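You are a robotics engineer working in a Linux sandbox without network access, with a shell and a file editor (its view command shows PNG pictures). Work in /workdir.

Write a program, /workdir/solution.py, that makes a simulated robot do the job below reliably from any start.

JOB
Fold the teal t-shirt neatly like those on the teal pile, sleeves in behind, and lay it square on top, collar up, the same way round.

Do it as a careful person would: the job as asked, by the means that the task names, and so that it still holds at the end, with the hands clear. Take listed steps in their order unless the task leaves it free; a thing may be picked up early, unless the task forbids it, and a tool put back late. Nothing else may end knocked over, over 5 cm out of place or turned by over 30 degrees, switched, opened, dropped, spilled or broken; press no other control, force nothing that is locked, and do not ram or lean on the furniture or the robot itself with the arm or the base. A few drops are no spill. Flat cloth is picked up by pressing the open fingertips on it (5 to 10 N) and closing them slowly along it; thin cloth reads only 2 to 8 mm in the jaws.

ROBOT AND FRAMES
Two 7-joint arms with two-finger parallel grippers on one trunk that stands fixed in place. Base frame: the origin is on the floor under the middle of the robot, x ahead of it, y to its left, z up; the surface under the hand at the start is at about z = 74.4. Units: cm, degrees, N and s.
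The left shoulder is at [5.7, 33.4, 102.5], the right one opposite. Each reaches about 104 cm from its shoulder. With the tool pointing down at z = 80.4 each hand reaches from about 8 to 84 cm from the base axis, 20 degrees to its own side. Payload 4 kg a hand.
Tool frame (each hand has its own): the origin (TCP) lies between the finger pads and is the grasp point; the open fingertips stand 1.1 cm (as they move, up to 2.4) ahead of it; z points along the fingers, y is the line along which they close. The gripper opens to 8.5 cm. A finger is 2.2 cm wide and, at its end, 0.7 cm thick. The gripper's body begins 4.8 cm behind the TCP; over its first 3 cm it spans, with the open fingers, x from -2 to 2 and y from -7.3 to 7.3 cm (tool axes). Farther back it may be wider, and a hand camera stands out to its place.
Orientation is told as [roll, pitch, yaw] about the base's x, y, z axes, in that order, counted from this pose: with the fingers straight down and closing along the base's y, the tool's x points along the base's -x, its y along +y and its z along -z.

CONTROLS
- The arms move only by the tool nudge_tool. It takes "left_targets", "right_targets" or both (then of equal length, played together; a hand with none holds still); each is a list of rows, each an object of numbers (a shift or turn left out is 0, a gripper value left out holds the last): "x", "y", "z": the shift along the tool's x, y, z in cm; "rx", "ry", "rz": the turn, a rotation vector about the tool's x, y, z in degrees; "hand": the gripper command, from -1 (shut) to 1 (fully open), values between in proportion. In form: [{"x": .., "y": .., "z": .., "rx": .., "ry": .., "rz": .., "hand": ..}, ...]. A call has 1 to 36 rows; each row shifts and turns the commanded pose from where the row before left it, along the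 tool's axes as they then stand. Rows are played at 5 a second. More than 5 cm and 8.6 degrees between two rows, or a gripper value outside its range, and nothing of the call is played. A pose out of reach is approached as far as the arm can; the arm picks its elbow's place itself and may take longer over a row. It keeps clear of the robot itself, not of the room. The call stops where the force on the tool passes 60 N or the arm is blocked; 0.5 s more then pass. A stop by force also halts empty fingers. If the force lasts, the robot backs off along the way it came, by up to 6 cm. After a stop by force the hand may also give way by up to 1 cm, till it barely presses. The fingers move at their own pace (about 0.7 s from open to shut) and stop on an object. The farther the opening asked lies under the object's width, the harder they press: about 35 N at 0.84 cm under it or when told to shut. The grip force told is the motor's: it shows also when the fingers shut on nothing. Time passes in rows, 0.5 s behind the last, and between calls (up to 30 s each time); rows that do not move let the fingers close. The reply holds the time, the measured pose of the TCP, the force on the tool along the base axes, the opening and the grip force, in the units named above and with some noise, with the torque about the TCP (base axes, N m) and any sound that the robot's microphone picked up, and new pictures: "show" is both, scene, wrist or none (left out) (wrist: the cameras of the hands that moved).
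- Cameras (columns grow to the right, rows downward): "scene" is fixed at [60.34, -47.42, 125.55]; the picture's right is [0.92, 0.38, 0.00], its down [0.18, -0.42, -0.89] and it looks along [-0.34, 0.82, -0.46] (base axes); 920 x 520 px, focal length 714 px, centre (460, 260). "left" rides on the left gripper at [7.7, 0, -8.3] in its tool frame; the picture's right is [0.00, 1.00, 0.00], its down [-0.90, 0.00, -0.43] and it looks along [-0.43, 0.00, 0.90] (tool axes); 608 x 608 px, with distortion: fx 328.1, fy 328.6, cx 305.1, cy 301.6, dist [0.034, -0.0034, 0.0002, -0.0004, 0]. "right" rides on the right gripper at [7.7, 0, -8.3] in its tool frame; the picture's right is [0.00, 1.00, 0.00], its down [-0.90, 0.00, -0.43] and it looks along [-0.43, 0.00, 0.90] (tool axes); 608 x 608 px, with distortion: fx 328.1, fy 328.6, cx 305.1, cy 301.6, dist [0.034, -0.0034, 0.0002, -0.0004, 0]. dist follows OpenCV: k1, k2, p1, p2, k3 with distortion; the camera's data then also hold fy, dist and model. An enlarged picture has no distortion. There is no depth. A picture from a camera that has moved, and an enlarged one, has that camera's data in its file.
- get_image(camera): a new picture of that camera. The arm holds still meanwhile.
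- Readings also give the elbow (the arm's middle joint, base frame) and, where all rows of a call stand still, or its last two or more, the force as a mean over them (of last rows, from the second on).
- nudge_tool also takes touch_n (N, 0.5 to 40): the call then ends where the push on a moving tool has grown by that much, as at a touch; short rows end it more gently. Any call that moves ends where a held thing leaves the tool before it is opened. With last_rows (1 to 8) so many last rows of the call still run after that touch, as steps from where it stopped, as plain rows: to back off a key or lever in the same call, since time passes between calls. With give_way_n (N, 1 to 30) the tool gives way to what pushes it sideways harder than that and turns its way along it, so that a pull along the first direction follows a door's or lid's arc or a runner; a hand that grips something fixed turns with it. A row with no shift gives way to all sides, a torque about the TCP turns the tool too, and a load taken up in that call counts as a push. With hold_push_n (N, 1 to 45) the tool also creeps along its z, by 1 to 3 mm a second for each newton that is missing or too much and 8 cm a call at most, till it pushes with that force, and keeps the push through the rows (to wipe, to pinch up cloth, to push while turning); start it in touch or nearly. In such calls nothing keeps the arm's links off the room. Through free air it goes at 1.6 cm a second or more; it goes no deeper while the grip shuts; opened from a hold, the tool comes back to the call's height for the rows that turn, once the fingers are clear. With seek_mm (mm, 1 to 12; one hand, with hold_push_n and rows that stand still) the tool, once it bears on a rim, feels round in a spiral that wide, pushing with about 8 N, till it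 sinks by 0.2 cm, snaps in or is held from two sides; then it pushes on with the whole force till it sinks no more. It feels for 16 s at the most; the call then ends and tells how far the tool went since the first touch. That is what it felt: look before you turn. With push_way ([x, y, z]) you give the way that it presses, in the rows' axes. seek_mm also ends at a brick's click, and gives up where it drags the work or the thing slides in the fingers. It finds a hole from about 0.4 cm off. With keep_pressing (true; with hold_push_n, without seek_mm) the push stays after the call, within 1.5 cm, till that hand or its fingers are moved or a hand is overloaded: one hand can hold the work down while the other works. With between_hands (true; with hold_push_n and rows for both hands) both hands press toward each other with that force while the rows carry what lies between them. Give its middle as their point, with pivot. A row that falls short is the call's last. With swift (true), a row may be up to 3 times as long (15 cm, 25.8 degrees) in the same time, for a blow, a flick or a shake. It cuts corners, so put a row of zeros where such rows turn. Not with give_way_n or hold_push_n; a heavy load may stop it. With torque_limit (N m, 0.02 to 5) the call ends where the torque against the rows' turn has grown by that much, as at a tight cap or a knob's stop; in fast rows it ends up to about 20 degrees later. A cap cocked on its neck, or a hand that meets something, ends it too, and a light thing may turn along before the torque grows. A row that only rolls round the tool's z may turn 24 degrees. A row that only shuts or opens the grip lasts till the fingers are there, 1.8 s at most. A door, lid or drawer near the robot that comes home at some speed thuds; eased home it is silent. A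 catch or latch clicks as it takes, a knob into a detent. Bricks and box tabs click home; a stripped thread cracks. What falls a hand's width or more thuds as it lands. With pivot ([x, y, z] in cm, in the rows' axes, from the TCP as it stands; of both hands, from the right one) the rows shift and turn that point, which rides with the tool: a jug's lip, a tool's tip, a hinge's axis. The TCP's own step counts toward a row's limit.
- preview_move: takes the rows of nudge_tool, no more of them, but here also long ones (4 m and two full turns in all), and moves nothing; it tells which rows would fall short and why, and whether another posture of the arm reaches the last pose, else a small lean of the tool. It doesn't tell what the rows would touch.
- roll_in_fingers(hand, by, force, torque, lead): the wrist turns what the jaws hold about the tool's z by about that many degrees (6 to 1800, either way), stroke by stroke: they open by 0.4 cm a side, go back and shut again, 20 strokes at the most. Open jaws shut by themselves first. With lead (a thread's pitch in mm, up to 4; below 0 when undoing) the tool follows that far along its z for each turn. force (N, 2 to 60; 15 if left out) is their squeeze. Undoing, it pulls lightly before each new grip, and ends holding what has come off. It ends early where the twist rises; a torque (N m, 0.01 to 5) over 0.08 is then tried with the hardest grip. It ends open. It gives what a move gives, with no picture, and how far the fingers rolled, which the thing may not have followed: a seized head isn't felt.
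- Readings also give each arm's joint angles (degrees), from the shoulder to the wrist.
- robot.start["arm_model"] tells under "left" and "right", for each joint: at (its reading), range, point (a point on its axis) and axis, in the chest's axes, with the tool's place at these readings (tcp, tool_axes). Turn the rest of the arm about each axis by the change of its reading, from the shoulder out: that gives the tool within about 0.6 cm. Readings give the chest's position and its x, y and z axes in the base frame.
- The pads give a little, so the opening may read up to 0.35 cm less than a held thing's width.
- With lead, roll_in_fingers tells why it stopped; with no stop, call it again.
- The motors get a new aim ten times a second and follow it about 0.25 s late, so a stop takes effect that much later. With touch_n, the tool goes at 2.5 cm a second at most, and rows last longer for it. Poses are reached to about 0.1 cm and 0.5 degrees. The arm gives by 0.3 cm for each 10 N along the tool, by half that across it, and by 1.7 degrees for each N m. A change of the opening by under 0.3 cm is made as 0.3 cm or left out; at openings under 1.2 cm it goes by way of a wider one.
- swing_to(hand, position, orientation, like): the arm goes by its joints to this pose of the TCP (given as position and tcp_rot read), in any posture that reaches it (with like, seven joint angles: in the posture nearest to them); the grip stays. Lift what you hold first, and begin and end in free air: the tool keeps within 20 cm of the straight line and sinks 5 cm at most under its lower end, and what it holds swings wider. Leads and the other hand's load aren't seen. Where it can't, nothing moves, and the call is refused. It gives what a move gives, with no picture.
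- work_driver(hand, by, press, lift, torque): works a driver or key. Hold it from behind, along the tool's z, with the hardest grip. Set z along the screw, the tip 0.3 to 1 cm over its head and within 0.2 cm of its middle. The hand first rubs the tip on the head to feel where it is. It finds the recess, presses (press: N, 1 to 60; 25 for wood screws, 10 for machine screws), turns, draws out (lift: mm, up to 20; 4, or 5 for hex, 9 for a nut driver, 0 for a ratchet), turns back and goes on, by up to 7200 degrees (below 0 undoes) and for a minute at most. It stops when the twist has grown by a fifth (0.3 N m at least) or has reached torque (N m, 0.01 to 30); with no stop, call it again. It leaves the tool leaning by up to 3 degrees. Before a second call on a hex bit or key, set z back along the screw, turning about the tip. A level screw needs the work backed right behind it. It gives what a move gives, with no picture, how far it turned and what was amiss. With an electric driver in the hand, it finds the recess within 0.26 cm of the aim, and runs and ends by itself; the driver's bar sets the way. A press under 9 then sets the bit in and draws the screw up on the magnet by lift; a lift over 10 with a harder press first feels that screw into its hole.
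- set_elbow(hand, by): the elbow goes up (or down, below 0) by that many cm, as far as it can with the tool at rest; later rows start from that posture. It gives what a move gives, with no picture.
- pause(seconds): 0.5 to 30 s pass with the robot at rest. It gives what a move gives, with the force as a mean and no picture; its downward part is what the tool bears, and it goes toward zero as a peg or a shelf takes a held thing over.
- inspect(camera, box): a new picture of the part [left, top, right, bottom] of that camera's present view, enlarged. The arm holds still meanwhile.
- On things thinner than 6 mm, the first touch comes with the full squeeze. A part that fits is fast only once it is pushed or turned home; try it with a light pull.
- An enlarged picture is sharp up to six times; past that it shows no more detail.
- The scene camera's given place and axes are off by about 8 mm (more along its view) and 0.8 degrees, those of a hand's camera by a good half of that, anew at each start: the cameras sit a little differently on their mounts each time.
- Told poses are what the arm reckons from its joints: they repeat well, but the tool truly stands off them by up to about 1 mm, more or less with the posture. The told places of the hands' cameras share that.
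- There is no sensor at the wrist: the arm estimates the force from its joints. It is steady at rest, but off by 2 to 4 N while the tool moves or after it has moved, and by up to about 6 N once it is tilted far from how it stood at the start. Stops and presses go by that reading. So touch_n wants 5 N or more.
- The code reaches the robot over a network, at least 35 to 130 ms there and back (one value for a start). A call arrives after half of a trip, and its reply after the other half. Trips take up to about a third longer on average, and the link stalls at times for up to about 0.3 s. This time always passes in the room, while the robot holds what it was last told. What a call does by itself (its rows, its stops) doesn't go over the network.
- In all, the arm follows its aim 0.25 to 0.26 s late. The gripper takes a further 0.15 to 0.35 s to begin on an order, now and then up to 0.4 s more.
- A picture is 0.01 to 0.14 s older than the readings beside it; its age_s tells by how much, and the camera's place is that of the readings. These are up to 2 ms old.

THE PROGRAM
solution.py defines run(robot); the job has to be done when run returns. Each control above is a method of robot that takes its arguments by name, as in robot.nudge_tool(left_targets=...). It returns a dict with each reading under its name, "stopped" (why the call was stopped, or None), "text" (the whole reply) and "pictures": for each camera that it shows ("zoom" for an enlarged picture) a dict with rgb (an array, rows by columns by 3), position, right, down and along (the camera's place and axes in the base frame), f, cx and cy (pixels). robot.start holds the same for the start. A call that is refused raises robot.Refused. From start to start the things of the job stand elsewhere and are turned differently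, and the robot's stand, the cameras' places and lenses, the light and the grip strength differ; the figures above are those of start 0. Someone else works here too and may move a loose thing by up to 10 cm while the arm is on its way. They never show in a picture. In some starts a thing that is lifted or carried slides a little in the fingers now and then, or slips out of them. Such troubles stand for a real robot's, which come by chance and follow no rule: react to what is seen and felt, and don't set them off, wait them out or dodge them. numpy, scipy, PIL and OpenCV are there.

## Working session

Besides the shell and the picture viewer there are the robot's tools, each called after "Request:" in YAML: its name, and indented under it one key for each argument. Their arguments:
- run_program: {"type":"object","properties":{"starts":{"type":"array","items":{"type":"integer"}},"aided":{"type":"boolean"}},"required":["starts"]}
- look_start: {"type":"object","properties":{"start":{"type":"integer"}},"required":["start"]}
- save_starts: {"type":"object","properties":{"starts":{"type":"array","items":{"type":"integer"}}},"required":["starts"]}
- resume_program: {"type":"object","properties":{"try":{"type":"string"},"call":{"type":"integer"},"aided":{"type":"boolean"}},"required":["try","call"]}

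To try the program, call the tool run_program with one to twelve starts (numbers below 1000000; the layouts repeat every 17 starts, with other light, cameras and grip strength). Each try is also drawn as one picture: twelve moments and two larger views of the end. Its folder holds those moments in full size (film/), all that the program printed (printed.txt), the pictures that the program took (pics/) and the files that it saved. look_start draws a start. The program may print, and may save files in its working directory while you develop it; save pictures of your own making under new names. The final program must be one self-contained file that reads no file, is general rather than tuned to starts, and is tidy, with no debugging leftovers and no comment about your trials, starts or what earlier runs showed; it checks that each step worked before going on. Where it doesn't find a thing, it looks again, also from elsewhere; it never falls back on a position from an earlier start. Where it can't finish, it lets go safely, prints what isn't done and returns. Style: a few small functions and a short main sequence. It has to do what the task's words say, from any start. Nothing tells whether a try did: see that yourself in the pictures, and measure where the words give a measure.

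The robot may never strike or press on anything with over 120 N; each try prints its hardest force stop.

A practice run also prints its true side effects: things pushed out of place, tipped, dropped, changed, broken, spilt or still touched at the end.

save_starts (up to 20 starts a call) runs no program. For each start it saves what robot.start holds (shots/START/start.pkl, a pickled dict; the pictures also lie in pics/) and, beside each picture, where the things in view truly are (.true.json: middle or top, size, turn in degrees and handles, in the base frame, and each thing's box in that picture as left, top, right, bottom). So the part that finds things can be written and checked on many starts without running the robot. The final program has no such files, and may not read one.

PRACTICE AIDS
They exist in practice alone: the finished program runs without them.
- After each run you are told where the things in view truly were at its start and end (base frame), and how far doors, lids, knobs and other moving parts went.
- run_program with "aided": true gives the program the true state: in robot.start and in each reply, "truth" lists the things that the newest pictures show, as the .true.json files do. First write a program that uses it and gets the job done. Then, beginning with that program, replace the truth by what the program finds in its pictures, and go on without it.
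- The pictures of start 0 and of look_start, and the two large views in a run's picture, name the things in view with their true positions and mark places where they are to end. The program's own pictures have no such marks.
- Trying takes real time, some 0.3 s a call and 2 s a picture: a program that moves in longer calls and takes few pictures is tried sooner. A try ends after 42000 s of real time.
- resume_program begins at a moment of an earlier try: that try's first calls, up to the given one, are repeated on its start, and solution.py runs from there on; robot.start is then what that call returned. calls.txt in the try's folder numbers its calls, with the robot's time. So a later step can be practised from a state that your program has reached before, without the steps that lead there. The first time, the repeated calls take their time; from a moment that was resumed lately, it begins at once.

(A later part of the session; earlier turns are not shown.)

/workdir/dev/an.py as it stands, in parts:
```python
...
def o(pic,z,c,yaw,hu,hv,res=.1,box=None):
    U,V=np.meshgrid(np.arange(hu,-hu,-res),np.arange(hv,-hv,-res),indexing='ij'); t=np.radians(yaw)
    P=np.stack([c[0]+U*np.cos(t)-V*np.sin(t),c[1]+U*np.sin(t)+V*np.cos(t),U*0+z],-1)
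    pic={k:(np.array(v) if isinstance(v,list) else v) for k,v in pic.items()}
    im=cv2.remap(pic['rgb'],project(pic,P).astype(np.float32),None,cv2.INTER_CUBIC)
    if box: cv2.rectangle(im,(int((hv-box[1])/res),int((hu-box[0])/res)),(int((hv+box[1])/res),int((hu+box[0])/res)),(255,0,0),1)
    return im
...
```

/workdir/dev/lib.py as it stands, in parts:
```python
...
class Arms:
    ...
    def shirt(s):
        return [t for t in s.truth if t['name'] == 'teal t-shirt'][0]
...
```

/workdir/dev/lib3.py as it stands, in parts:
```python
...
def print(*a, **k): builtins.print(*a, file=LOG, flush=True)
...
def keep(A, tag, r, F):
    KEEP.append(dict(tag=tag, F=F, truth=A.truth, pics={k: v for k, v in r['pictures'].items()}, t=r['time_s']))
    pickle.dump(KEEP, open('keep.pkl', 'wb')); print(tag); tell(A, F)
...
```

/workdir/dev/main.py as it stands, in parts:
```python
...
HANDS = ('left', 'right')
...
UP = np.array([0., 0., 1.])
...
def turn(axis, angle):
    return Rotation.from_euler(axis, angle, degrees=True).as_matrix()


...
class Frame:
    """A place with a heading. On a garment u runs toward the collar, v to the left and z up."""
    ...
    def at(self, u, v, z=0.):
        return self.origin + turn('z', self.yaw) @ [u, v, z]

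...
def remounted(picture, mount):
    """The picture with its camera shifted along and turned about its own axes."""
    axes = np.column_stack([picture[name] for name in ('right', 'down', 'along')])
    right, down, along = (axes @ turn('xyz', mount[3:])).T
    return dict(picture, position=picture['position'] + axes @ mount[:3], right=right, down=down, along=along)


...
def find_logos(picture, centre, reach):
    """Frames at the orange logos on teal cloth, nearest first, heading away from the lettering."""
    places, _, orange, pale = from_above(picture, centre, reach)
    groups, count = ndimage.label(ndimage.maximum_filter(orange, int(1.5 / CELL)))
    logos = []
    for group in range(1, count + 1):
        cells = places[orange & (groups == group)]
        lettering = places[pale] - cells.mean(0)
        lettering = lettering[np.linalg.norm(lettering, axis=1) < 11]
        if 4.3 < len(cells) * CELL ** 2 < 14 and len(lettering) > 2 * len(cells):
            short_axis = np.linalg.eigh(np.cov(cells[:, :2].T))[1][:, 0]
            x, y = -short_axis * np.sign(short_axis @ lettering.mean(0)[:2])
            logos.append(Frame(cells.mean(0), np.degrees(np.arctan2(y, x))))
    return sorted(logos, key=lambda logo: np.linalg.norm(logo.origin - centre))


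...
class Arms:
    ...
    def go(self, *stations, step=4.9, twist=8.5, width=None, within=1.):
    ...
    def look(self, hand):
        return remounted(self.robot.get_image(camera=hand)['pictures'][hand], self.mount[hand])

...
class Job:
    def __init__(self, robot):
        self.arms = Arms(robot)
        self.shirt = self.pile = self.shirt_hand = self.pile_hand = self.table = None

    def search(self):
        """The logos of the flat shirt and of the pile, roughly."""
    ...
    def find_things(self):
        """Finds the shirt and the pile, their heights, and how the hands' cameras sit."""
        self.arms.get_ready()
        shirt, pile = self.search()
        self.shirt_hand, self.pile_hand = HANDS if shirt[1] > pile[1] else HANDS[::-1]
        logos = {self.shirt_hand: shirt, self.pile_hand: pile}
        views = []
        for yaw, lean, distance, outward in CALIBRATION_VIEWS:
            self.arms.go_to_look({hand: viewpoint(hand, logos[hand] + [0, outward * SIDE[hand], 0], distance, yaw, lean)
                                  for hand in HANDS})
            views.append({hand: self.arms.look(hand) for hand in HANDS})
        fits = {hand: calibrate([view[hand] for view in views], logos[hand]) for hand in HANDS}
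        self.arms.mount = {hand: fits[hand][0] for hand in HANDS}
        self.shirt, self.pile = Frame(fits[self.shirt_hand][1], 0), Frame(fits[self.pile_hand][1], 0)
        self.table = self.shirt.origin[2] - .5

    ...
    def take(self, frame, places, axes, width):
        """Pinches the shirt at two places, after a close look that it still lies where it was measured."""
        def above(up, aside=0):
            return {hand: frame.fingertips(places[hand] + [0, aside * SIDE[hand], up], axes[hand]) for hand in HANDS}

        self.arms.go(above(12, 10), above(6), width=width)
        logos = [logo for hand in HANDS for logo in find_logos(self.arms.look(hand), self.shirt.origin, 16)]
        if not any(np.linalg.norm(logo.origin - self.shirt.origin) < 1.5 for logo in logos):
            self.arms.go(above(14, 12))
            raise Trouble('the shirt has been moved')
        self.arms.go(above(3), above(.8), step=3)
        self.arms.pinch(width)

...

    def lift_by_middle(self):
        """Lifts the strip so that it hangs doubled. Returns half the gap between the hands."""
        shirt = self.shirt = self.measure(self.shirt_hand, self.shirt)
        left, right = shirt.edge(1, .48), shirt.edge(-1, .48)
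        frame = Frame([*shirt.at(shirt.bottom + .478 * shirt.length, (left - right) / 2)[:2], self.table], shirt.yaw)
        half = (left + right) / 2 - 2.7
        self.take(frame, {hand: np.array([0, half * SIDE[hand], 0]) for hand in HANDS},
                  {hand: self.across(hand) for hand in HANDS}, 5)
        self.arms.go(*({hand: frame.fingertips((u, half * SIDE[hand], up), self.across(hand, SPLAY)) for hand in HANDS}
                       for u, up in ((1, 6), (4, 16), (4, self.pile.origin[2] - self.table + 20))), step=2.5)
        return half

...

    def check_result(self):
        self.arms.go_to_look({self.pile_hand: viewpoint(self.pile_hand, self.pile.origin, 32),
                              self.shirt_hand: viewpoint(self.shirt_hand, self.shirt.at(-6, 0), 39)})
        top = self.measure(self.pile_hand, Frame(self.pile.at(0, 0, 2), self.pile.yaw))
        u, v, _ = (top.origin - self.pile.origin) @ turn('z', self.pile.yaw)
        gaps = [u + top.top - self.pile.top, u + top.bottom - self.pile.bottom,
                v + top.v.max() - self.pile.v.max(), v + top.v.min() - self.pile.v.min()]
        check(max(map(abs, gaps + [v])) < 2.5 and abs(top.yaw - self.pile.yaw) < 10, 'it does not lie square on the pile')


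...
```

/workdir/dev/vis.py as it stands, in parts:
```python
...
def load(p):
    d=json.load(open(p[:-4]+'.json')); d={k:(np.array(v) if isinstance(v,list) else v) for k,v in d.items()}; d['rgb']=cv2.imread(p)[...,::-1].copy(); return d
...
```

```bash
cd /workdir; cat runs/012_start170004/printed.txt; cut -c1-230 runs/012_start170004/log.txt | head -24; cat > dev/t2.py <<'E'
import sys,glob,pickle; sys.path.insert(0,'dev')
from main import *
np.set_printoptions(precision=2,suppress=True,linewidth=200)
def truth(K):
    T=list(K['start'] or [])
    for k in K['keep'][:14]: T+=k['truth'] or []
    sh=[t for t in T if t['name']=='teal t-shirt'][0]; c=np.array(sh['own_corners']); hem=(c[0]+c[1])/2; u=sh['neck']-hem
    t=max([t for t in T if t['name'].startswith('folded')],key=lambda t:t['centre'][2]); p=np.array(t['centre']); p[2]=t['foot_top_z'][1]
    return Frame(hem-.25*UP,np.degrees(np.arctan2(u[1],u[0]))),Frame(p,t['yaw']+90)
def loc(F,p): return (p-F.origin)@turn('z',F.yaw)
if __name__=='__main__':
  for d in sys.argv[1:]:
    K=pickle.load(open(d+'/keep.pkl','rb')); F,G=truth(K); S=[k['seen'] for k in K['keep'] if 'seen' in k]; p,s=S[:2]
    print(d[-6:],'shirt logo',loc(F,s['origin']),'yaw %.2f'%(s['yaw']-F.yaw),np.array([s[k] for k in('bottom','top','left','right')]),'| pile',loc(G,p['origin']),'yaw %.1f'%(p['yaw']-G.yaw),np.array([p[k] for k in('bottom','top','left','right')]))
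E
python3 dev/t2.py runs/012*; python3 - <<'E'
import sys,glob,pickle,cv2,numpy as np
ims=[]
for d in ['012_start170004','012_start170007']:
    K=pickle.load(open('runs/'+d+'/keep.pkl','rb')); print(K['mount'])
    ims+=[cv2.resize(list(k['pics'].values())[0]['rgb'],(400,400)) for k in K['keep'] if 'take' in k['tag']][:2]
cv2.imwrite('pics/m.png',np.hstack(ims)[...,::-1])
E
```

```text
Not done: fold the first side under, fold the second side under, halve the shirt and lay it on the pile, get it square on the pile (the shirt has been moved).
find_things>get_ready                    t=3.9 l [47.95, 27.97, 99.99] [0.0, 0.1, 0.2] F[0.3, -2.4, 0.0] w8.53 g0 | r [48.43, -38.97, 99.06] [0.1, 0.0, 0.0] F[0.0, 0.5, 0.1] w8.53 g0 | 
find_things>get_ready                    t=18.2 l [47.95, 27.96, 100.0] [0.0, 0.1, 0.2] F[0.2, -2.1, 0.0] w8.53 g0 | r [47.98, -27.98, 100.01] [0.1, -0.2, -0.1] F[-0.8, 0.8, -1.9] w8.53 g0 | 
find_things>search>go_to_look>go         t=20.9 l [52.04, 11.31, 105.63] [-0.2, 25.4, 89.6] F[1.0, -1.4, -1.2] w8.53 g0 | r [52.05, -41.44, 105.57] [-0.5, 25.4, -90.3] F[-0.1, 2.0, -1.6] w8.53 g0 | 
find_things>search>go_to_look            t=22.0 l [52.02, 11.34, 105.61] [-0.2, 25.5, 89.4] F[0.7, -1.4, -1.2] w8.53 g0 | r [52.05, -41.43, 105.59] [-0.4, 25.3, -90.1] F[-0.1, 2.1, -0.6] w8.53 g0 | 
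find_things>go_to_look>go                t=25.2 l [51.89, -8.35, 95.47] [0.3, -6.4, 0.5] F[0.6, -1.0, 0.8] w8.53 g0 | r [36.09, -51.1, 95.38] [0.1, -7.0, 0.0] F[0.1, 1.5, -0.1] w8.53 g0 | 
find_things>go_to_look                   t=26.3 l [51.82, -8.36, 95.53] [0.1, -6.4, 0.5] F[0.1, -1.3, 0.6] w8.53 g0 | r [36.1, -51.1, 95.39] [0.1, -6.8, -0.2] F[0.0, 1.3, 0.1] w8.53 g0 | 
find_things>go_to_look>go                t=27.8 l [53.8, 3.62, 96.05] [0.0, -0.5, -0.2] F[-0.4, -1.8, 1.0] w8.53 g0 | r [38.03, -63.15, 96.06] [0.3, -0.3, 0.3] F[-1.2, 0.5, 0.3] w8.53 g0 | 
find_things>go_to_look                   t=28.8 l [53.77, 3.61, 96.01] [0.1, -0.5, -0.2] F[-0.5, -0.9, 1.4] w8.53 g0 | r [38.02, -63.15, 96.07] [0.2, -0.3, 0.3] F[-1.3, 0.6, 0.1] w8.53 g0 | 
find_things>go_to_look>go                t=32.1 l [59.13, 4.14, 92.3] [0.1, 55.7, 90.1] F[1.6, -3.0, -2.1] w8.53 g0 | r [43.36, -63.67, 92.38] [0.0, 55.7, -89.9] F[0.1, 1.8, -0.5] w8.53 g0 | 
find_things>go_to_look                   t=33.1 l [59.14, 4.16, 92.3] [0.2, 55.7, 90.1] F[1.9, -3.0, -1.9] w8.53 g0 | r [43.35, -63.68, 92.4] [0.3, 55.6, -89.6] F[0.1, 1.7, -0.5] w8.53 g0 | 
find_things>go_to_look>go                t=34.8 l [59.11, 8.97, 98.68] [-0.2, 25.5, 90.1] F[0.1, -1.7, -0.1] w8.53 g0 | r [43.32, -68.54, 98.58] [-0.2, 25.2, -90.2] F[0.7, 0.9, -2.5] w8.53 g0 | 
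find_things>go_to_look                   t=35.8 l [59.05, 8.98, 98.63] [-0.1, 25.6, 90.1] F[0.0, -1.8, -0.2] w8.53 g0 | r [43.32, -68.53, 98.58] [-0.2, 25.3, -90.2] F[0.8, 0.9, -2.2] w8.53 g0 | 
find_things>go_to_look>go                t=37.1 l [59.01, -5.03, 102.48] [0.0, 25.3, 90.2] F[0.7, -0.8, -1.6] w8.53 g0 | r [43.4, -54.52, 102.61] [0.1, 25.1, -90.0] F[0.6, -0.1, -0.8] w8.53 g0 | 
find_things>go_to_look                   t=38.2 l [59.0, -4.98, 102.56] [-0.1, 25.6, 90.1] F[0.5, -0.4, -1.3] w8.53 g0 | r [43.4, -54.55, 102.6] [0.1, 25.5, -90.0] F[0.7, -0.4, -0.8] w8.53 g0 | 
first_side>measure>measure>go_to_look>go t=39.3 l [53.75, -5.76, 102.36] [-0.2, 25.5, 89.7] F[1.1, -1.1, -1.4] w8.53 g0 | r [43.41, -54.65, 98.73] [0.1, 25.6, -90.0] F[-0.4, 0.5, 0.1] w8.53 g0 | 
ld_first_side>measure>measure>go_to_look t=40.4 l [53.77, -5.79, 102.35] [0.0, 25.5, 89.7] F[1.1, -1.1, -1.6] w8.53 g0 | r [43.42, -54.65, 98.78] [0.1, 25.5, -90.0] F[-0.5, 0.6, 0.3] w8.53 g0 | 
   SEEN right [ 43.42 -51.28  79.59] yaw -25.1 skew -1.8 u -8.3..10.6 L [8.2 8.3 8.4 8.7 8.5] R [7.9 8.2 8.5 8.5 8.5]
>fold_side>measure>measure>go_to_look>go t=41.2 l [53.75, -5.77, 102.42] [0.0, 25.5, 90.2] F[0.9, -1.1, -2.1] w8.53 g0 | r [43.42, -54.65, 98.78] [0.1, 25.5, -90.0] F[-0.5, 0.5, 0.2] w8.53 g0 | 
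ide>fold_side>measure>measure>go_to_look t=42.3 l [53.75, -5.77, 102.41] [0.0, 25.5, 90.2] F[0.8, -1.3, -2.0] w8.53 g0 | r [43.42, -54.65, 98.78] [0.1, 25.5, -90.0] F[-0.5, 0.6, 0.3] w8.53 g0 | 
   SEEN left [59.78 -9.17 74.18] yaw 3.0 skew -0.2 u -28.5..11.5 L [11.8 15.1 15.1 23.4 17.1] R [15.1 15.1 15.1 23.6 17.2]
fold_first_side>fold_side>take>go        t=46.1 l [33.88, -2.43, 82.06] [0.5, 0.1, 2.8] F[0.3, -1.3, 0.5] w3.56 g0 | r [65.17, -1.74, 82.19] [0.0, -9.6, 3.0] F[-0.3, 0.8, -0.8] w3.53 g0 | 
fold_first_side>fold_side>take>go        t=48.1 l [33.32, 9.66, 90.08] [-0.2, 0.0, 2.9] F[0.1, -0.7, -0.3] w3.56 g0 | r [65.93, -13.75, 90.18] [0.1, -10.1, 2.9] F[-0.1, 1.7, -1.5] w3.53 g0 | 
first_side>measure>measure>go_to_look>go t=51.2 l [53.63, -6.14, 102.43] [-0.1, 25.7, 93.1] F[0.6, -1.5, 0.5] w8.53 g0 | r [43.47, -54.83, 98.8] [0.1, 25.6, -89.8] F[0.3, 0.6, -1.4] w8.53 g0 | 
ld_first_side>measure>measure>go_to_look t=52.2 l [53.58, -6.12, 102.41] [0.0, 25.7, 93.1] F[0.5, -1.9, 0.7] w8.53 g0 | r [43.51, -54.72, 98.8] [0.1, 25.3, -89.7] F[-0.7, 0.3, -0.7] w8.53 g0 | 
170004 shirt logo [28.37  0.04  0.38] yaw 0.08 [-28.46  11.53  15.13  15.13] | pile [-1.29 -0.27 -0.31] yaw 0.9 [-8.28 10.59  8.41  8.48]
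170007 shirt logo [28.33  0.03  0.48] yaw 0.04 [-28.61  11.57  15.27  15.15] | pile [-1.36 -0.1  -0.4 ] yaw 0.1 [-8.28 10.58  8.42  8.5 ]
170008 shirt logo [28.33  0.08  0.41] yaw -0.11 [-28.42  11.46  15.05  15.14] | pile [-1.27 -0.22 -0.33] yaw 0.3 [-8.35 10.53  8.48  8.49]
170010 shirt logo [28.31  0.01  0.4 ] yaw 0.06 [-28.58  11.48  15.2   15.13] | pile [-1.34 -0.26 -0.27] yaw 0.3 [-8.3  10.61  8.45  8.38]
170011 shirt logo [28.27 -0.14  0.34] yaw -0.38 [-28.76  11.51  15.23  15.19] | pile [-1.37 -0.31 -0.29] yaw 0.7 [-8.35 10.58  8.44  8.48]
170016 shirt logo [28.37  0.21  0.53] yaw 0.18 [-28.57  11.44  15.23  15.06] | pile [-1.46 -0.22 -0.25] yaw 0.2 [-8.25 10.51  8.35  8.51]
{'left': array([-0.13786065,  0.39624943,  0.00306497, -0.25151741, -0.08706353,
        0.31528439]), 'right': array([-0.14706704,  0.47564543, -0.62546312, -0.07111465, -0.11432469,
       -0.0546244 ])}
{'left': array([-0.25550002, -0.21735092,  0.50463189, -0.06562577,  0.0764022 ,
       -0.49822926]), 'right': array([ 0.44478413,  0.00250634, -0.21294158, -0.02707894,  0.25867228,
        0.1466619 ])}
```

View /workdir/pics/m.png

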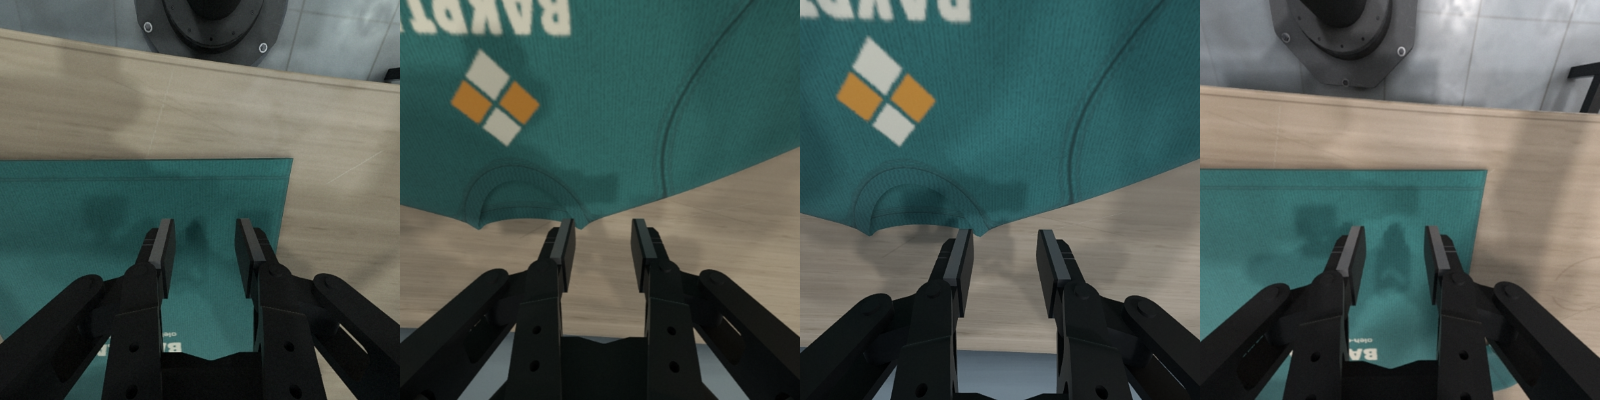

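```bash
cd /workdir; python3 - <<'E'
s=open('dev/main.py').read()
s=s.replace("len(lettering) > 2 * len(cells)","len(lettering) > len(cells) / 2")
s=s.replace('''        logos = [logo for hand in HANDS for logo in find_logos(self.arms.look(hand), self.shirt.origin, 16)]
        if not any(np.linalg.norm(logo.origin - self.shirt.origin) < 1.5 for logo in logos):
            self.arms.go(above(14, 12))
''','''        logos = [logo for hand in HANDS for logo in find_logos(self.arms.look(hand), self.shirt.origin, 16)]
        if not any(np.linalg.norm(seen.origin - self.shirt.origin) < 1.5 for seen in logos + self.doubted):
            self.doubted = [self.shirt]   # the next view from above settles the doubt
            self.arms.go(above(14, 12))
''')
s=s.replace('''self.pile_hand = self.table = None
''','''self.pile_hand = self.table = None
        self.doubted = []
''')
s=s.replace("self.shirt.origin[2] - .5","self.shirt.origin[2] - .4")
open('dev/main.py','w').write(s)
E
cat dev/main.py dev/hook.py > solution.py; python3 - <<'E'
import sys,glob,pickle; sys.path.insert(0,'dev')
from main import *
for d in glob.glob('runs/012*'):
    K=pickle.load(open(d+'/keep.pkl','rb')); o=[k['seen'] for k in K['keep'] if 'seen' in k][1]['origin']
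    print([[(l.origin-o).round(2) for l in find_logos(remounted(p,K['mount'][h]),o,16)] for k in K['keep'] if 'take' in k['tag'] for h,p in k['pics'].items()][:2])
E
```

```text
[[], [array([0.05, 0.11, 0.  ])]]
[[], [array([ 0.1 , -0.12, -0.  ])]]
[[], [array([ 0.12,  0.02, -0.  ])]]
[[], [array([-0.05, -0.27, -0.  ])]]
[[array([ 0.24, -0.01,  0.  ])], []]
[[array([-0.11, -0.07,  0.  ])], []]
```

Request:
run_program:
  starts: [170004,170007,170008,170010,170016,170011]
  aided: true

```text
start 170004: the program ran to its end; ended at 154 s after 86 calls; force stops 0; side effects: none; picture: runs/013_start170004/film.png
truly, at the start (base frame, cm): teal t-shirt middle [51.9, -9.6, 74.0], its own corners (two of the hem, then the upper outer ends) [[30.7, 4.4, 74.0], [32.2, -25.7, 74.1], [63.2, -32.1, 74.1], [60.8, 13.9, 74.1]], the middle of its top edge [69.9, -8.7, 74.0], 100% lying open; folded teal t-shirt middle [44.7, -51.6, 78.9], turned -116.0 degrees; folded teal t-shirt middle [44.0, -52.2, 76.8], turned -114.0 degrees; folded teal t-shirt middle [44.8, -51.8, 74.8], turned -117.0 degrees
truly, at the end (base frame, cm): teal t-shirt middle [44.3, -50.9, 81.1], its own corners (two of the hem, then the upper outer ends) [[53.7, -49.0, 81.0], [49.5, -59.2, 80.7], [48.8, -53.9, 81.5], [50.6, -51.4, 80.4]], the middle of its top edge [53.3, -55.1, 80.1], 31% lying open; folded teal t-shirt middle [44.7, -51.5, 78.9], turned -116.0 degrees; folded teal t-shirt middle [44.0, -52.2, 76.8], turned -114.0 degrees; folded teal t-shirt middle [44.8, -51.8, 74.8], turned -117.0 degrees
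The shirt lies folded on the pile.

start 170007: the program ran to its end; ended at 145 s after 86 calls; force stops 0; side effects: none; picture: runs/013_start170007/film.png
truly, at the start (base frame, cm): teal t-shirt middle [51.3, 8.4, 74.7], its own corners (two of the hem, then the upper outer ends) [[31.0, 23.7, 74.6], [30.6, -6.4, 74.7], [61.1, -14.8, 74.8], [61.7, 31.3, 74.8]], the middle of its top edge [69.3, 8.1, 74.6], 100% lying open; folded teal t-shirt middle [43.4, -35.9, 79.5], turned -127.0 degrees; folded teal t-shirt middle [42.3, -36.1, 77.5], turned -126.0 degrees; folded teal t-shirt middle [43.1, -35.8, 75.5], turned -129.0 degrees
truly, at the end (base frame, cm): teal t-shirt middle [42.9, -35.4, 81.9], its own corners (two of the hem, then the upper outer ends) [[51.6, -37.1, 81.7], [44.0, -47.5, 81.6], [48.6, -34.2, 82.8], [48.0, -37.3, 81.1]], the middle of its top edge [50.4, -41.7, 80.7], 29% lying open; folded teal t-shirt middle [43.4, -35.8, 79.5], turned -127.0 degrees; folded teal t-shirt middle [42.3, -36.1, 77.5], turned -126.0 degrees; folded teal t-shirt middle [43.1, -35.8, 75.5], turned -129.0 degrees
The shirt lies folded on the pile.

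start 170008: the program ran to its end; ended at 163 s after 100 calls; force stops 0; side effects: kid tee is still touched; picture: runs/013_start170008/film.png
truly, at the start (base frame, cm): teal t-shirt middle [51.9, 2.6, 74.1], its own corners (two of the hem, then the upper outer ends) [[27.5, 9.8, 74.1], [37.7, -18.5, 74.1], [69.2, -15.6, 74.2], [53.5, 27.7, 74.2]], the middle of its top edge [68.8, 8.8, 74.1], 100% lying open; folded teal t-shirt middle [59.0, -36.4, 79.0], turned -82.0 degrees; folded teal t-shirt middle [59.1, -37.1, 76.9], turned -81.0 degrees; folded teal t-shirt middle [59.6, -36.4, 74.9], turned -83.0 degrees
truly, at the end (base frame, cm): teal t-shirt middle [49.3, 2.2, 75.9], its own corners (two of the hem, then the upper outer ends) [[47.0, 7.2, 74.3], [49.4, -1.9, 74.1], [47.6, 6.2, 74.9], [44.9, 1.8, 74.5]], the middle of its top edge [53.4, 3.1, 74.1], 20% lying open; folded teal t-shirt middle [59.0, -36.4, 79.0], turned -82.0 degrees; folded teal t-shirt middle [59.6, -36.4, 74.9], turned -83.0 degrees; folded teal t-shirt middle [59.1, -37.1, 76.9], turned -81.0 degrees
TROUBLE t=133 the left hand fell short
Not done: halve the shirt and lay it on the pile, get it square on the pile (the print is not to be seen).

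start 170010: the program ran to its end; ended at 158 s after 100 calls; force stops 0; side effects: none; picture: runs/013_start170010/film.png
truly, at the start (base frame, cm): teal t-shirt middle [54.5, -9.5, 74.7], its own corners (two of the hem, then the upper outer ends) [[31.0, 0.2, 74.6], [38.2, -29.0, 74.7], [69.8, -29.4, 74.7], [58.8, 15.3, 74.7]], the middle of its top edge [72.0, -5.2, 74.6], 100% lying open; folded teal t-shirt middle [54.7, -44.6, 79.5], turned -84.0 degrees; folded teal t-shirt middle [54.7, -45.0, 77.5], turned -83.0 degrees; folded teal t-shirt middle [55.2, -44.3, 75.4], turned -86.0 degrees
truly, at the end (base frame, cm): teal t-shirt middle [52.8, -9.4, 76.3], its own corners (two of the hem, then the upper outer ends) [[47.6, -3.8, 74.6], [49.1, -19.9, 75.7], [52.8, -8.0, 75.2], [51.3, -8.3, 74.6]], the middle of its top edge [56.3, -9.8, 74.6], 24% lying open; folded teal t-shirt middle [54.7, -44.6, 79.5], turned -84.0 degrees; folded teal t-shirt middle [55.2, -44.3, 75.4], turned -86.0 degrees; folded teal t-shirt middle [54.7, -45.0, 77.5], turned -83.0 degrees
TROUBLE t=128 the left hand fell short
Not done: halve the shirt and lay it on the pile, get it square on the pile (the print is not to be seen).

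start 170016: the program ran to its end; ended at 148 s after 100 calls; force stops 0; side effects: none; picture: runs/013_start170016/film.png
truly, at the start (base frame, cm): teal t-shirt middle [53.3, -6.3, 73.5], its own corners (two of the hem, then the upper outer ends) [[29.3, 2.2, 73.4], [38.1, -26.6, 73.5], [69.7, -25.4, 73.6], [56.3, 18.7, 73.5]], the middle of its top edge [70.6, -1.1, 73.4], 100% lying open; folded teal t-shirt middle [44.2, -49.6, 78.3], turned -70.0 degrees; folded teal t-shirt middle [44.2, -50.0, 76.3], turned -69.0 degrees; folded teal t-shirt middle [44.5, -49.1, 74.3], turned -71.0 degrees
truly, at the end (base frame, cm): teal t-shirt middle [51.8, -6.5, 75.2], its own corners (two of the hem, then the upper outer ends) [[44.7, 2.1, 73.4], [51.1, -16.2, 74.5], [51.9, -5.5, 74.3], [50.9, -7.9, 73.5]], the middle of its top edge [56.3, -7.2, 73.4], 23% lying open; folded teal t-shirt middle [44.2, -49.6, 78.3], turned -70.0 degrees; folded teal t-shirt middle [44.5, -49.1, 74.3], turned -71.0 degrees; folded teal t-shirt middle [44.2, -50.0, 76.3], turned -69.0 degrees
TROUBLE t=118 the left hand fell short
Not done: halve the shirt and lay it on the pile, get it square on the pile (the print is not to be seen).

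start 170011: the program ran to its end; ended at 135 s after 86 calls; force stops 0; side effects: none; picture: runs/013_start170011/film.png
truly, at the start (base frame, cm): teal t-shirt middle [45.2, -3.7, 73.5], its own corners (two of the hem, then the upper outer ends) [[24.7, 11.3, 73.4], [24.7, -18.8, 73.5], [55.3, -26.7, 73.6], [55.2, 19.4, 73.6]], the middle of its top edge [63.2, -3.6, 73.4], 100% lying open; folded teal t-shirt middle [36.8, -37.5, 78.3], turned -88.0 degrees; folded teal t-shirt middle [36.8, -37.9, 76.3], turned -87.0 degrees; folded teal t-shirt middle [37.3, -37.3, 74.3], turned -89.0 degrees
truly, at the end (base frame, cm): teal t-shirt middle [36.0, -37.5, 80.7], its own corners (two of the hem, then the upper outer ends) [[43.5, -33.0, 81.0], [43.3, -42.4, 80.8], [39.4, -32.9, 81.2], [40.8, -37.6, 79.8]], the middle of its top edge [46.0, -37.2, 79.5], 28% lying open; folded teal t-shirt middle [36.8, -37.5, 78.3], turned -88.0 degrees; folded teal t-shirt middle [36.8, -37.9, 76.3], turned -87.0 degrees; folded teal t-shirt middle [37.3, -37.3, 74.3], turned -89.0 degrees
The shirt lies folded on the pile.
```

```bash
cd /workdir; for s in 08 10 16; do grep -B4 -A22 TROUBLE runs/013_start1700$s/log.txt | cut -c1-330 | grep -v "chest\|torque\|ft_force\|width\|gripper\|_position\|tcp_rot" | head -12; done; cat > dev/an3.py <<'E'
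import sys; sys.path.insert(0,'dev')
from t2 import *
from an import o
import re
def pile_frame(K):
    og,yaw,b,t,l,r=K['pile']; G=Frame(og,yaw-.4); return Frame(G.at(1.35,.23,.3),yaw-.4)
def outline(im,res=.1):
    r,g,b=[im[...,i].astype(float) for i in range(3)]; m=ndimage.binary_fill_holes(ndimage.binary_opening((g-r)>.1*(g+r+10))); l=ndimage.label(m)[0]; return l==l[l.shape[0]//2,l.shape[1]//2]
tiles=[]
for d in sys.argv[3:]:
    K=pickle.load(open(d+'/keep.pkl','rb')); G=pile_frame(K); t=[]
    pic=lambda k:[remounted(p,K['mount'][h]) for h,p in k['pics'].items()][0]
    cfg=K.get('cfg','')
    ks=[k for k in K['keep'] if 'lift_by_middle' in k['tag'] and 'seen' in k] or [k for k in K['keep'] if 'fold_side' in k['tag'] and 'seen' in k][-1:]
    line=d[9:].lstrip('t')+' '+str(cfg)
    if ks:
        s=ks[0]['seen']; F=Frame(s['origin'],s['yaw']); t.append(o(pic(ks[0]),F.origin[2],F.at(-8.7,0),F.yaw,22.5,12,.15))
        m=outline(o(pic(ks[0]),F.origin[2],F.origin,F.yaw,32,14)); line+=' strip '+' '.join('%.1f'%(m[int((32-a)*10)].sum()*.1) for a in (-26,-18,-9,0,6))+' off %.1f'%((s['left']-s['right'])/2)
    ke=[k for k in K['keep'] if 'check_result' in k['tag']]
    if ke:
        k=ke[-1]; m=outline(o(pic(k),G.origin[2]+1.5,G.origin,G.yaw,15,14)); i,j=np.nonzero(m)
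        line+=' | a %.1f..%.1f v %.1f..%.1f'%(15-i.max()*.1,15-i.min()*.1,14-j.max()*.1,14-j.min()*.1)+' w '+' '.join('%.1f'%(m[int((15-a)*10)].sum()*.1) for a in (-8,-4,0,4))
        (_,wh,_)=cv2.minAreaRect(np.column_stack([i,j]).astype(np.float32)); line+=' fill %.2f'%(m.sum()/wh[0]/wh[1])
        if 'seen' in k: line+=' logo %s yaw %.1f'%(loc(G,k['seen']['origin'])[:2].round(1),k['seen']['yaw']-G.yaw)
        sh=[x for x in k['truth'] or [] if x['name']=='teal t-shirt']
        if sh: line+=' top %.1f neck %s hem %s'%(sh[0]['top_z']-G.origin[2],loc(G,sh[0]['neck']).round(1),loc(G,np.array(sh[0]['own_corners'][:2])).round(1).tolist())
        t.append(o(pic(k),G.origin[2]+1.5,G.origin,G.yaw,15,13,.1,(9.95,9))); t.append(cv2.resize(K['keep'][-1]['pics']['left']['rgb'][0:360,130:480],(290,300)))
    print(line); im=np.hstack([x[:300] for x in t]).copy(); cv2.putText(im,d[9:].lstrip('t')+' '+str(cfg),(2,12),0,.45,(255,255,0)); tiles.append(im)
n=int(sys.argv[2]); W=max(t.shape[1] for t in tiles); tiles=[np.pad(t,((0,0),(0,W-t.shape[1]),(0,0))) for t in tiles]; tiles+=[tiles[0]*0]*(-len(tiles)%n)
cv2.imwrite(sys.argv[1],np.vstack([np.hstack(tiles[i:i+n]) for i in range(0,len(tiles),n)])[...,::-1])
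E
python3 dev/an3.py pics/m.png 2 runs/013*; cat dev/kin.py
```

```text
lay_on_pile>lift_by_middle>take>pinch    t=123.6 l [48.07, 8.02, 76.65] [-0.4, 45.3, 109.9] F[1.9, 2.2, 7.3] w0.57 g26 | r [52.32, -3.02, 76.76] [0.3, 30.4, -69.6] F[0.2, 0.4, 7.5] w0.68 g25 | 
lay_on_pile>lift_by_middle>go            t=126.6 l [51.77, 10.02, 101.85] [0.0, 57.6, 110.5] F[1.3, 3.3, 2.2] w0.57 g26 | r [56.03, -1.89, 101.82] [-0.3, 42.4, -70.0] F[0.6, 1.1, -2.4] w0.68 g26 | 
lay_on_pile>hover>go                     t=130.3 l [69.35, -28.45, 103.09] [-18.6, 56.9, 82.5] F[1.0, 3.0, 1.7] w0.57 g26 | r [70.6, -41.33, 102.75] [32.7, 38.5, -60.3] F[0.7, 1.5, -1.8] w0.68 g25 | 
lay_on_pile>hover>go                     t=132.9 l [65.55, -31.14, 102.73] [-17.5, 38.8, 106.7] F[-0.6, 2.4, 1.5] w0.52 g26 | r [66.51, -39.84, 102.83] [28.6, 33.7, -36.8] F[1.2, -0.1, -1.2] w0.68 g25 | 
TROUBLE the left hand fell short time_s: 132.9
left_joint angles: [39.7, 60.1, -33.2, 31.0, 36.4, 51.7, 8.5]
left_elbow: [34.31, 10.3, 123.7]
right_joint angles: [-26.9, 69.7, -50.9, 10.4, 4.9, 118.4, 136.5]
right_elbow: [40.72, -51.39, 117.5]
right hand out of reach, approached as far as the arm can: row 5 (row 5: joint 6 at its end (1 is at the shoulder); short by 0.3 cm and 3.0 degrees)
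left joints allow a turn about the tool's z of: [170.0, -200.0]
right joints allow a turn about the tool's z of: [310.0, -40.0]
lay_on_pile>lift_by_middle>take>pinch    t=117.1 l [51.47, -3.29, 77.25] [-0.6, 45.4, 103.5] F[1.3, 1.2, 6.5] w0.65 g18 | r [54.65, -15.43, 77.38] [0.7, 30.0, -75.6] F[0.2, 1.3, 6.3] w0.60 g26 | 
lay_on_pile>lift_by_middle>go            t=120.2 l [55.2, -1.43, 101.99] [0.2, 57.7, 104.2] F[2.3, 1.0, -1.9] w0.60 g18 | r [58.51, -14.85, 102.44] [-0.6, 42.8, -76.3] F[-0.9, 2.5, -0.4] w0.60 g25 | 
lay_on_pile>hover>go                     t=124.3 l [65.05, -36.43, 103.27] [-34.5, 52.9, 67.6] F[0.9, 1.5, -0.3] w0.60 g17 | r [66.12, -50.25, 103.32] [32.7, 38.3, -62.1] F[-1.4, 2.8, -0.8] w0.55 g24 | 
lay_on_pile>hover>go                     t=128.0 l [61.28, -39.21, 102.9] [-29.2, 37.3, 96.6] F[3.1, 2.6, 0.0] w0.60 g16 | r [62.11, -48.79, 103.41] [29.3, 32.8, -39.5] F[0.0, 2.8, 0.3] w0.55 g24 | 
TROUBLE the left hand fell short time_s: 128.0
left_joint angles: [53.5, 66.2, -21.8, 16.6, 36.7, 55.1, 9.6]
left_elbow: [29.3, 2.5, 119.68]
right_joint angles: [-37.8, 65.3, -39.5, 19.0, -5.6, 117.4, 143.5]
right_elbow: [35.61, -56.9, 120.37]
right hand out of reach, approached as far as the arm can: row 5 (row 5: joint 6 at its end (1 is at the shoulder); short by 0.5 cm and 4.0 degrees)
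left joints allow a turn about the tool's z of: [170.0, -190.0]
right joints allow a turn about the tool's z of: [320.0, -30.0]
lay_on_pile>lift_by_middle>take>pinch    t=109.7 l [49.54, -0.69, 76.05] [-0.6, 45.1, 108.8] F[0.4, -0.4, 7.9] w0.65 g15 | r [53.66, -12.2, 76.17] [-0.1, 30.1, -70.9] F[2.3, -0.6, 8.8] w0.60 g21 | 
lay_on_pile>lift_by_middle>go            t=112.6 l [53.09, 1.41, 100.9] [0.2, 57.7, 109.5] F[0.3, -0.3, -2.2] w0.60 g15 | r [57.19, -11.33, 101.31] [0.1, 42.8, -70.5] F[2.6, -0.6, 0.4] w0.53 g35 | 
lay_on_pile>hover>go                     t=116.0 l [52.99, -39.21, 102.43] [0.7, 58.1, 110.8] F[1.3, 0.2, -1.7] w0.60 g15 | r [56.79, -52.01, 102.48] [26.5, 40.0, -52.3] F[1.0, 0.9, 1.0] w0.53 g35 | 
lay_on_pile>hover>go                     t=117.9 l [51.12, -41.35, 102.16] [-1.8, 46.0, 122.1] F[1.1, 0.0, -2.5] w0.60 g14 | r [54.34, -51.74, 102.41] [25.2, 37.4, -38.3] F[3.3, 0.5, 0.0] w0.53 g35 | 
TROUBLE the left hand fell short time_s: 117.9
left_joint angles: [57.0, 53.3, -8.4, 44.5, 15.8, 37.0, -10.7]
left_elbow: [24.78, 4.99, 127.71]
right_joint angles: [-47.1, 61.9, -45.8, 33.8, 1.0, 117.3, 146.1]
right_elbow: [30.61, -60.5, 122.73]
right hand out of reach, approached as far as the arm can: row 3 (row 3: joint 6 at its end (1 is at the shoulder); short by 0.4 cm and 3.0 degrees)
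left joints allow a turn about the tool's z of: [200.0, -190.0]
right joints allow a turn about the tool's z of: [320.0, -30.0]
start170004  strip 17.0 17.2 17.2 16.6 16.0 off 0.1 | a -9.8..10.4 v -9.8..10.9 w 17.1 17.7 18.8 20.7 fill 0.83 logo [-0.6 -0. ] yaw 3.3 top 3.8 neck [9.2 0.5 0.2] hem [[7.0, 6.2, 1.1], [7.5, -4.8, 0.8]]
start170007  strip 16.9 16.4 15.9 15.8 15.5 off 0.4 | a -9.8..10.0 v -9.7..9.2 w 16.4 16.7 18.4 18.8 fill 0.88 logo [ 0.  -0.3] yaw -0.3 top 3.6 neck [ 9.1 -0.5  0.1] hem [[7.3, 3.9, 1.1], [7.6, -9.0, 1.0]]
start170008  strip 16.1 16.0 15.6 15.5 15.4 off 0.1
start170010  strip 16.7 16.9 16.5 16.0 15.8 off 0.4
start170011  strip 17.5 16.9 16.0 15.7 15.5 off 0.1 | a -9.9..10.1 v -8.7..9.3 w 16.1 16.6 17.3 17.9 fill 0.89 logo [-0.1 -0.1] yaw 1.2 top 3.3 neck [9.2 0.  0.1] hem [[6.9, 4.3, 1.6], [6.3, -5.1, 1.4]]
start170016  strip 16.5 16.4 16.2 16.0 15.9 off 0.3
import pickle,json,numpy as np
from scipy.spatial.transform import Rotation as Rot
from lib import ori,HANDS
M=pickle.load(open('/workdir/shots/0/start.pkl','rb'))['arm_model']; CH=np.array([0,0,102.48]); Z=np.array([0,0,1.])
LIM=np.array(M['left']['range'])
def about(axis, deg):
    k=np.asarray(axis,float); t=np.radians(deg); K=np.array([[0,-k[2],k[1]],[k[2],0,-k[0]],[-k[1],k[0],0]]); return np.eye(3)+np.sin(t)*K+(1-np.cos(t))*K@K
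MM={h:{k:np.array(v,float) for k,v in M[h].items()} for h in HANDS}
def fk(h,q):
    m=MM[h]; R=np.eye(3); t=np.zeros(3); P=[];Ax=[]
    for i in range(7):
        a=m['axis'][i]/np.linalg.norm(m['axis'][i]); p=m['point'][i]; P.append(R@p+t+CH); Ax.append(R@a)
        Ri=about(a,q[i]-m['at'][i]); t=t+R@(p-Ri@p); R=R@Ri
    return R@m['tcp']+t+CH, R@m['tool_axes'].T, np.array(P), np.array(Ax)
def err(R,Rg):
    E=Rg@R.T; w=np.array([E[2,1]-E[1,2],E[0,2]-E[2,0],E[1,0]-E[0,1]])/2; s=np.linalg.norm(w); c=(np.trace(E)-1)/2
    return w*np.arctan2(s,c)/max(s,1e-9)
def ik(h,q,pg,Rg,it=8):
    q=np.array(q,float)
    for _ in range(it):
        p,R,P,Ax=fk(h,q); e=np.r_[(pg-p)/30,err(R,Rg)]
        if np.linalg.norm(e)<2e-3: break
        J=np.vstack([np.cross(Ax,p-P).T/30,Ax.T]); free=np.ones(7)
        for k in range(2):
            Jf=J*free; dq=np.degrees(Jf.T@np.linalg.solve(Jf@Jf.T+1e-3*np.eye(6),e))
            bad=((q+dq<LIM[:,0])&(q<=LIM[:,0]+.01))|((q+dq>LIM[:,1])&(q>=LIM[:,1]-.01))
            if not bad.any(): break
            free[bad]=0
        dq*=min(1,15/np.abs(dq).max()); q=np.clip(q+dq,LIM[:,0],LIM[:,1])
    p,R,_,_=fk(h,q)
    return q,np.linalg.norm(np.r_[(pg-p),30*err(R,Rg)])
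def lerp(a,b,t): 
    w=err(a[1],b[1]); n=np.linalg.norm(w)
    return a[0]+(b[0]-a[0])*t, (about(w/n,np.degrees(n)*t) if n>1e-8 else np.eye(3))@a[1]
def follow(h,q,goal,n=10):
    a=fk(h,q)[:2]; out=[]
    for t in np.linspace(0,1,n+1)[1:]:
        q,e=ik(h,q,*lerp(a,goal,t)); out.append((q,e))
    return out
def layout(s):
    T=json.load(open(f'/workdir/shots/{s}/pics/000_right.true.json'))['things']
    sh=[t for t in T if t['name']=='teal t-shirt'][0]; c=np.array(sh['own_corners']); hem=(c[0]+c[1])/2; u=np.array(sh['neck'])-hem; hem[2]-=.25
    t=max([t for t in T if t is not sh],key=lambda t:t['centre'][2]); pc=np.array(t['centre']); pc[2]=t['foot_top_z'][1]
    return hem,np.degrees(np.arctan2(u[1],u[0])),pc,t['yaw']+90
def axes(a): 
    t=np.radians(a); return np.array([np.cos(t),np.sin(t),0]),np.array([-np.sin(t),np.cos(t),0])
def spheres(h,q):
    p,R,P,_=fk(h,q); S=[]
    for a,b,r,n in ((P[1],P[3],5.5,9),(P[3],P[5],5,8),(P[5],p-9*R[:,2],4.8,7)):
        S+=[(*(a+(b-a)*t),r) for t in np.linspace(0,1,n)]
    for o,r in (((7.7,0,-8.3),3),((6,3,-17),3),((6,-3,-17),3),((-5,0,-11.5),3),((0,4,-7),2.7),((0,-4,-7),2.7),((0,0,-3),2),((0,0,1),1.5)):
        S.append((*(p+R@o),r))
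    return np.array(S)
def gap(ql,qr):
    a=spheres('left',ql); b=spheres('right',qr)
    return (np.linalg.norm(a[:,None,:3]-b[None,:,:3],axis=2)-a[:,None,3]-b[None,:,3]).min()
def post(h,q):
    a=spheres(h,q); return (np.linalg.norm(a[:,:2]-POST,axis=1)-a[:,3]-2.5).min()
POST=np.array([-3.6,0])
```

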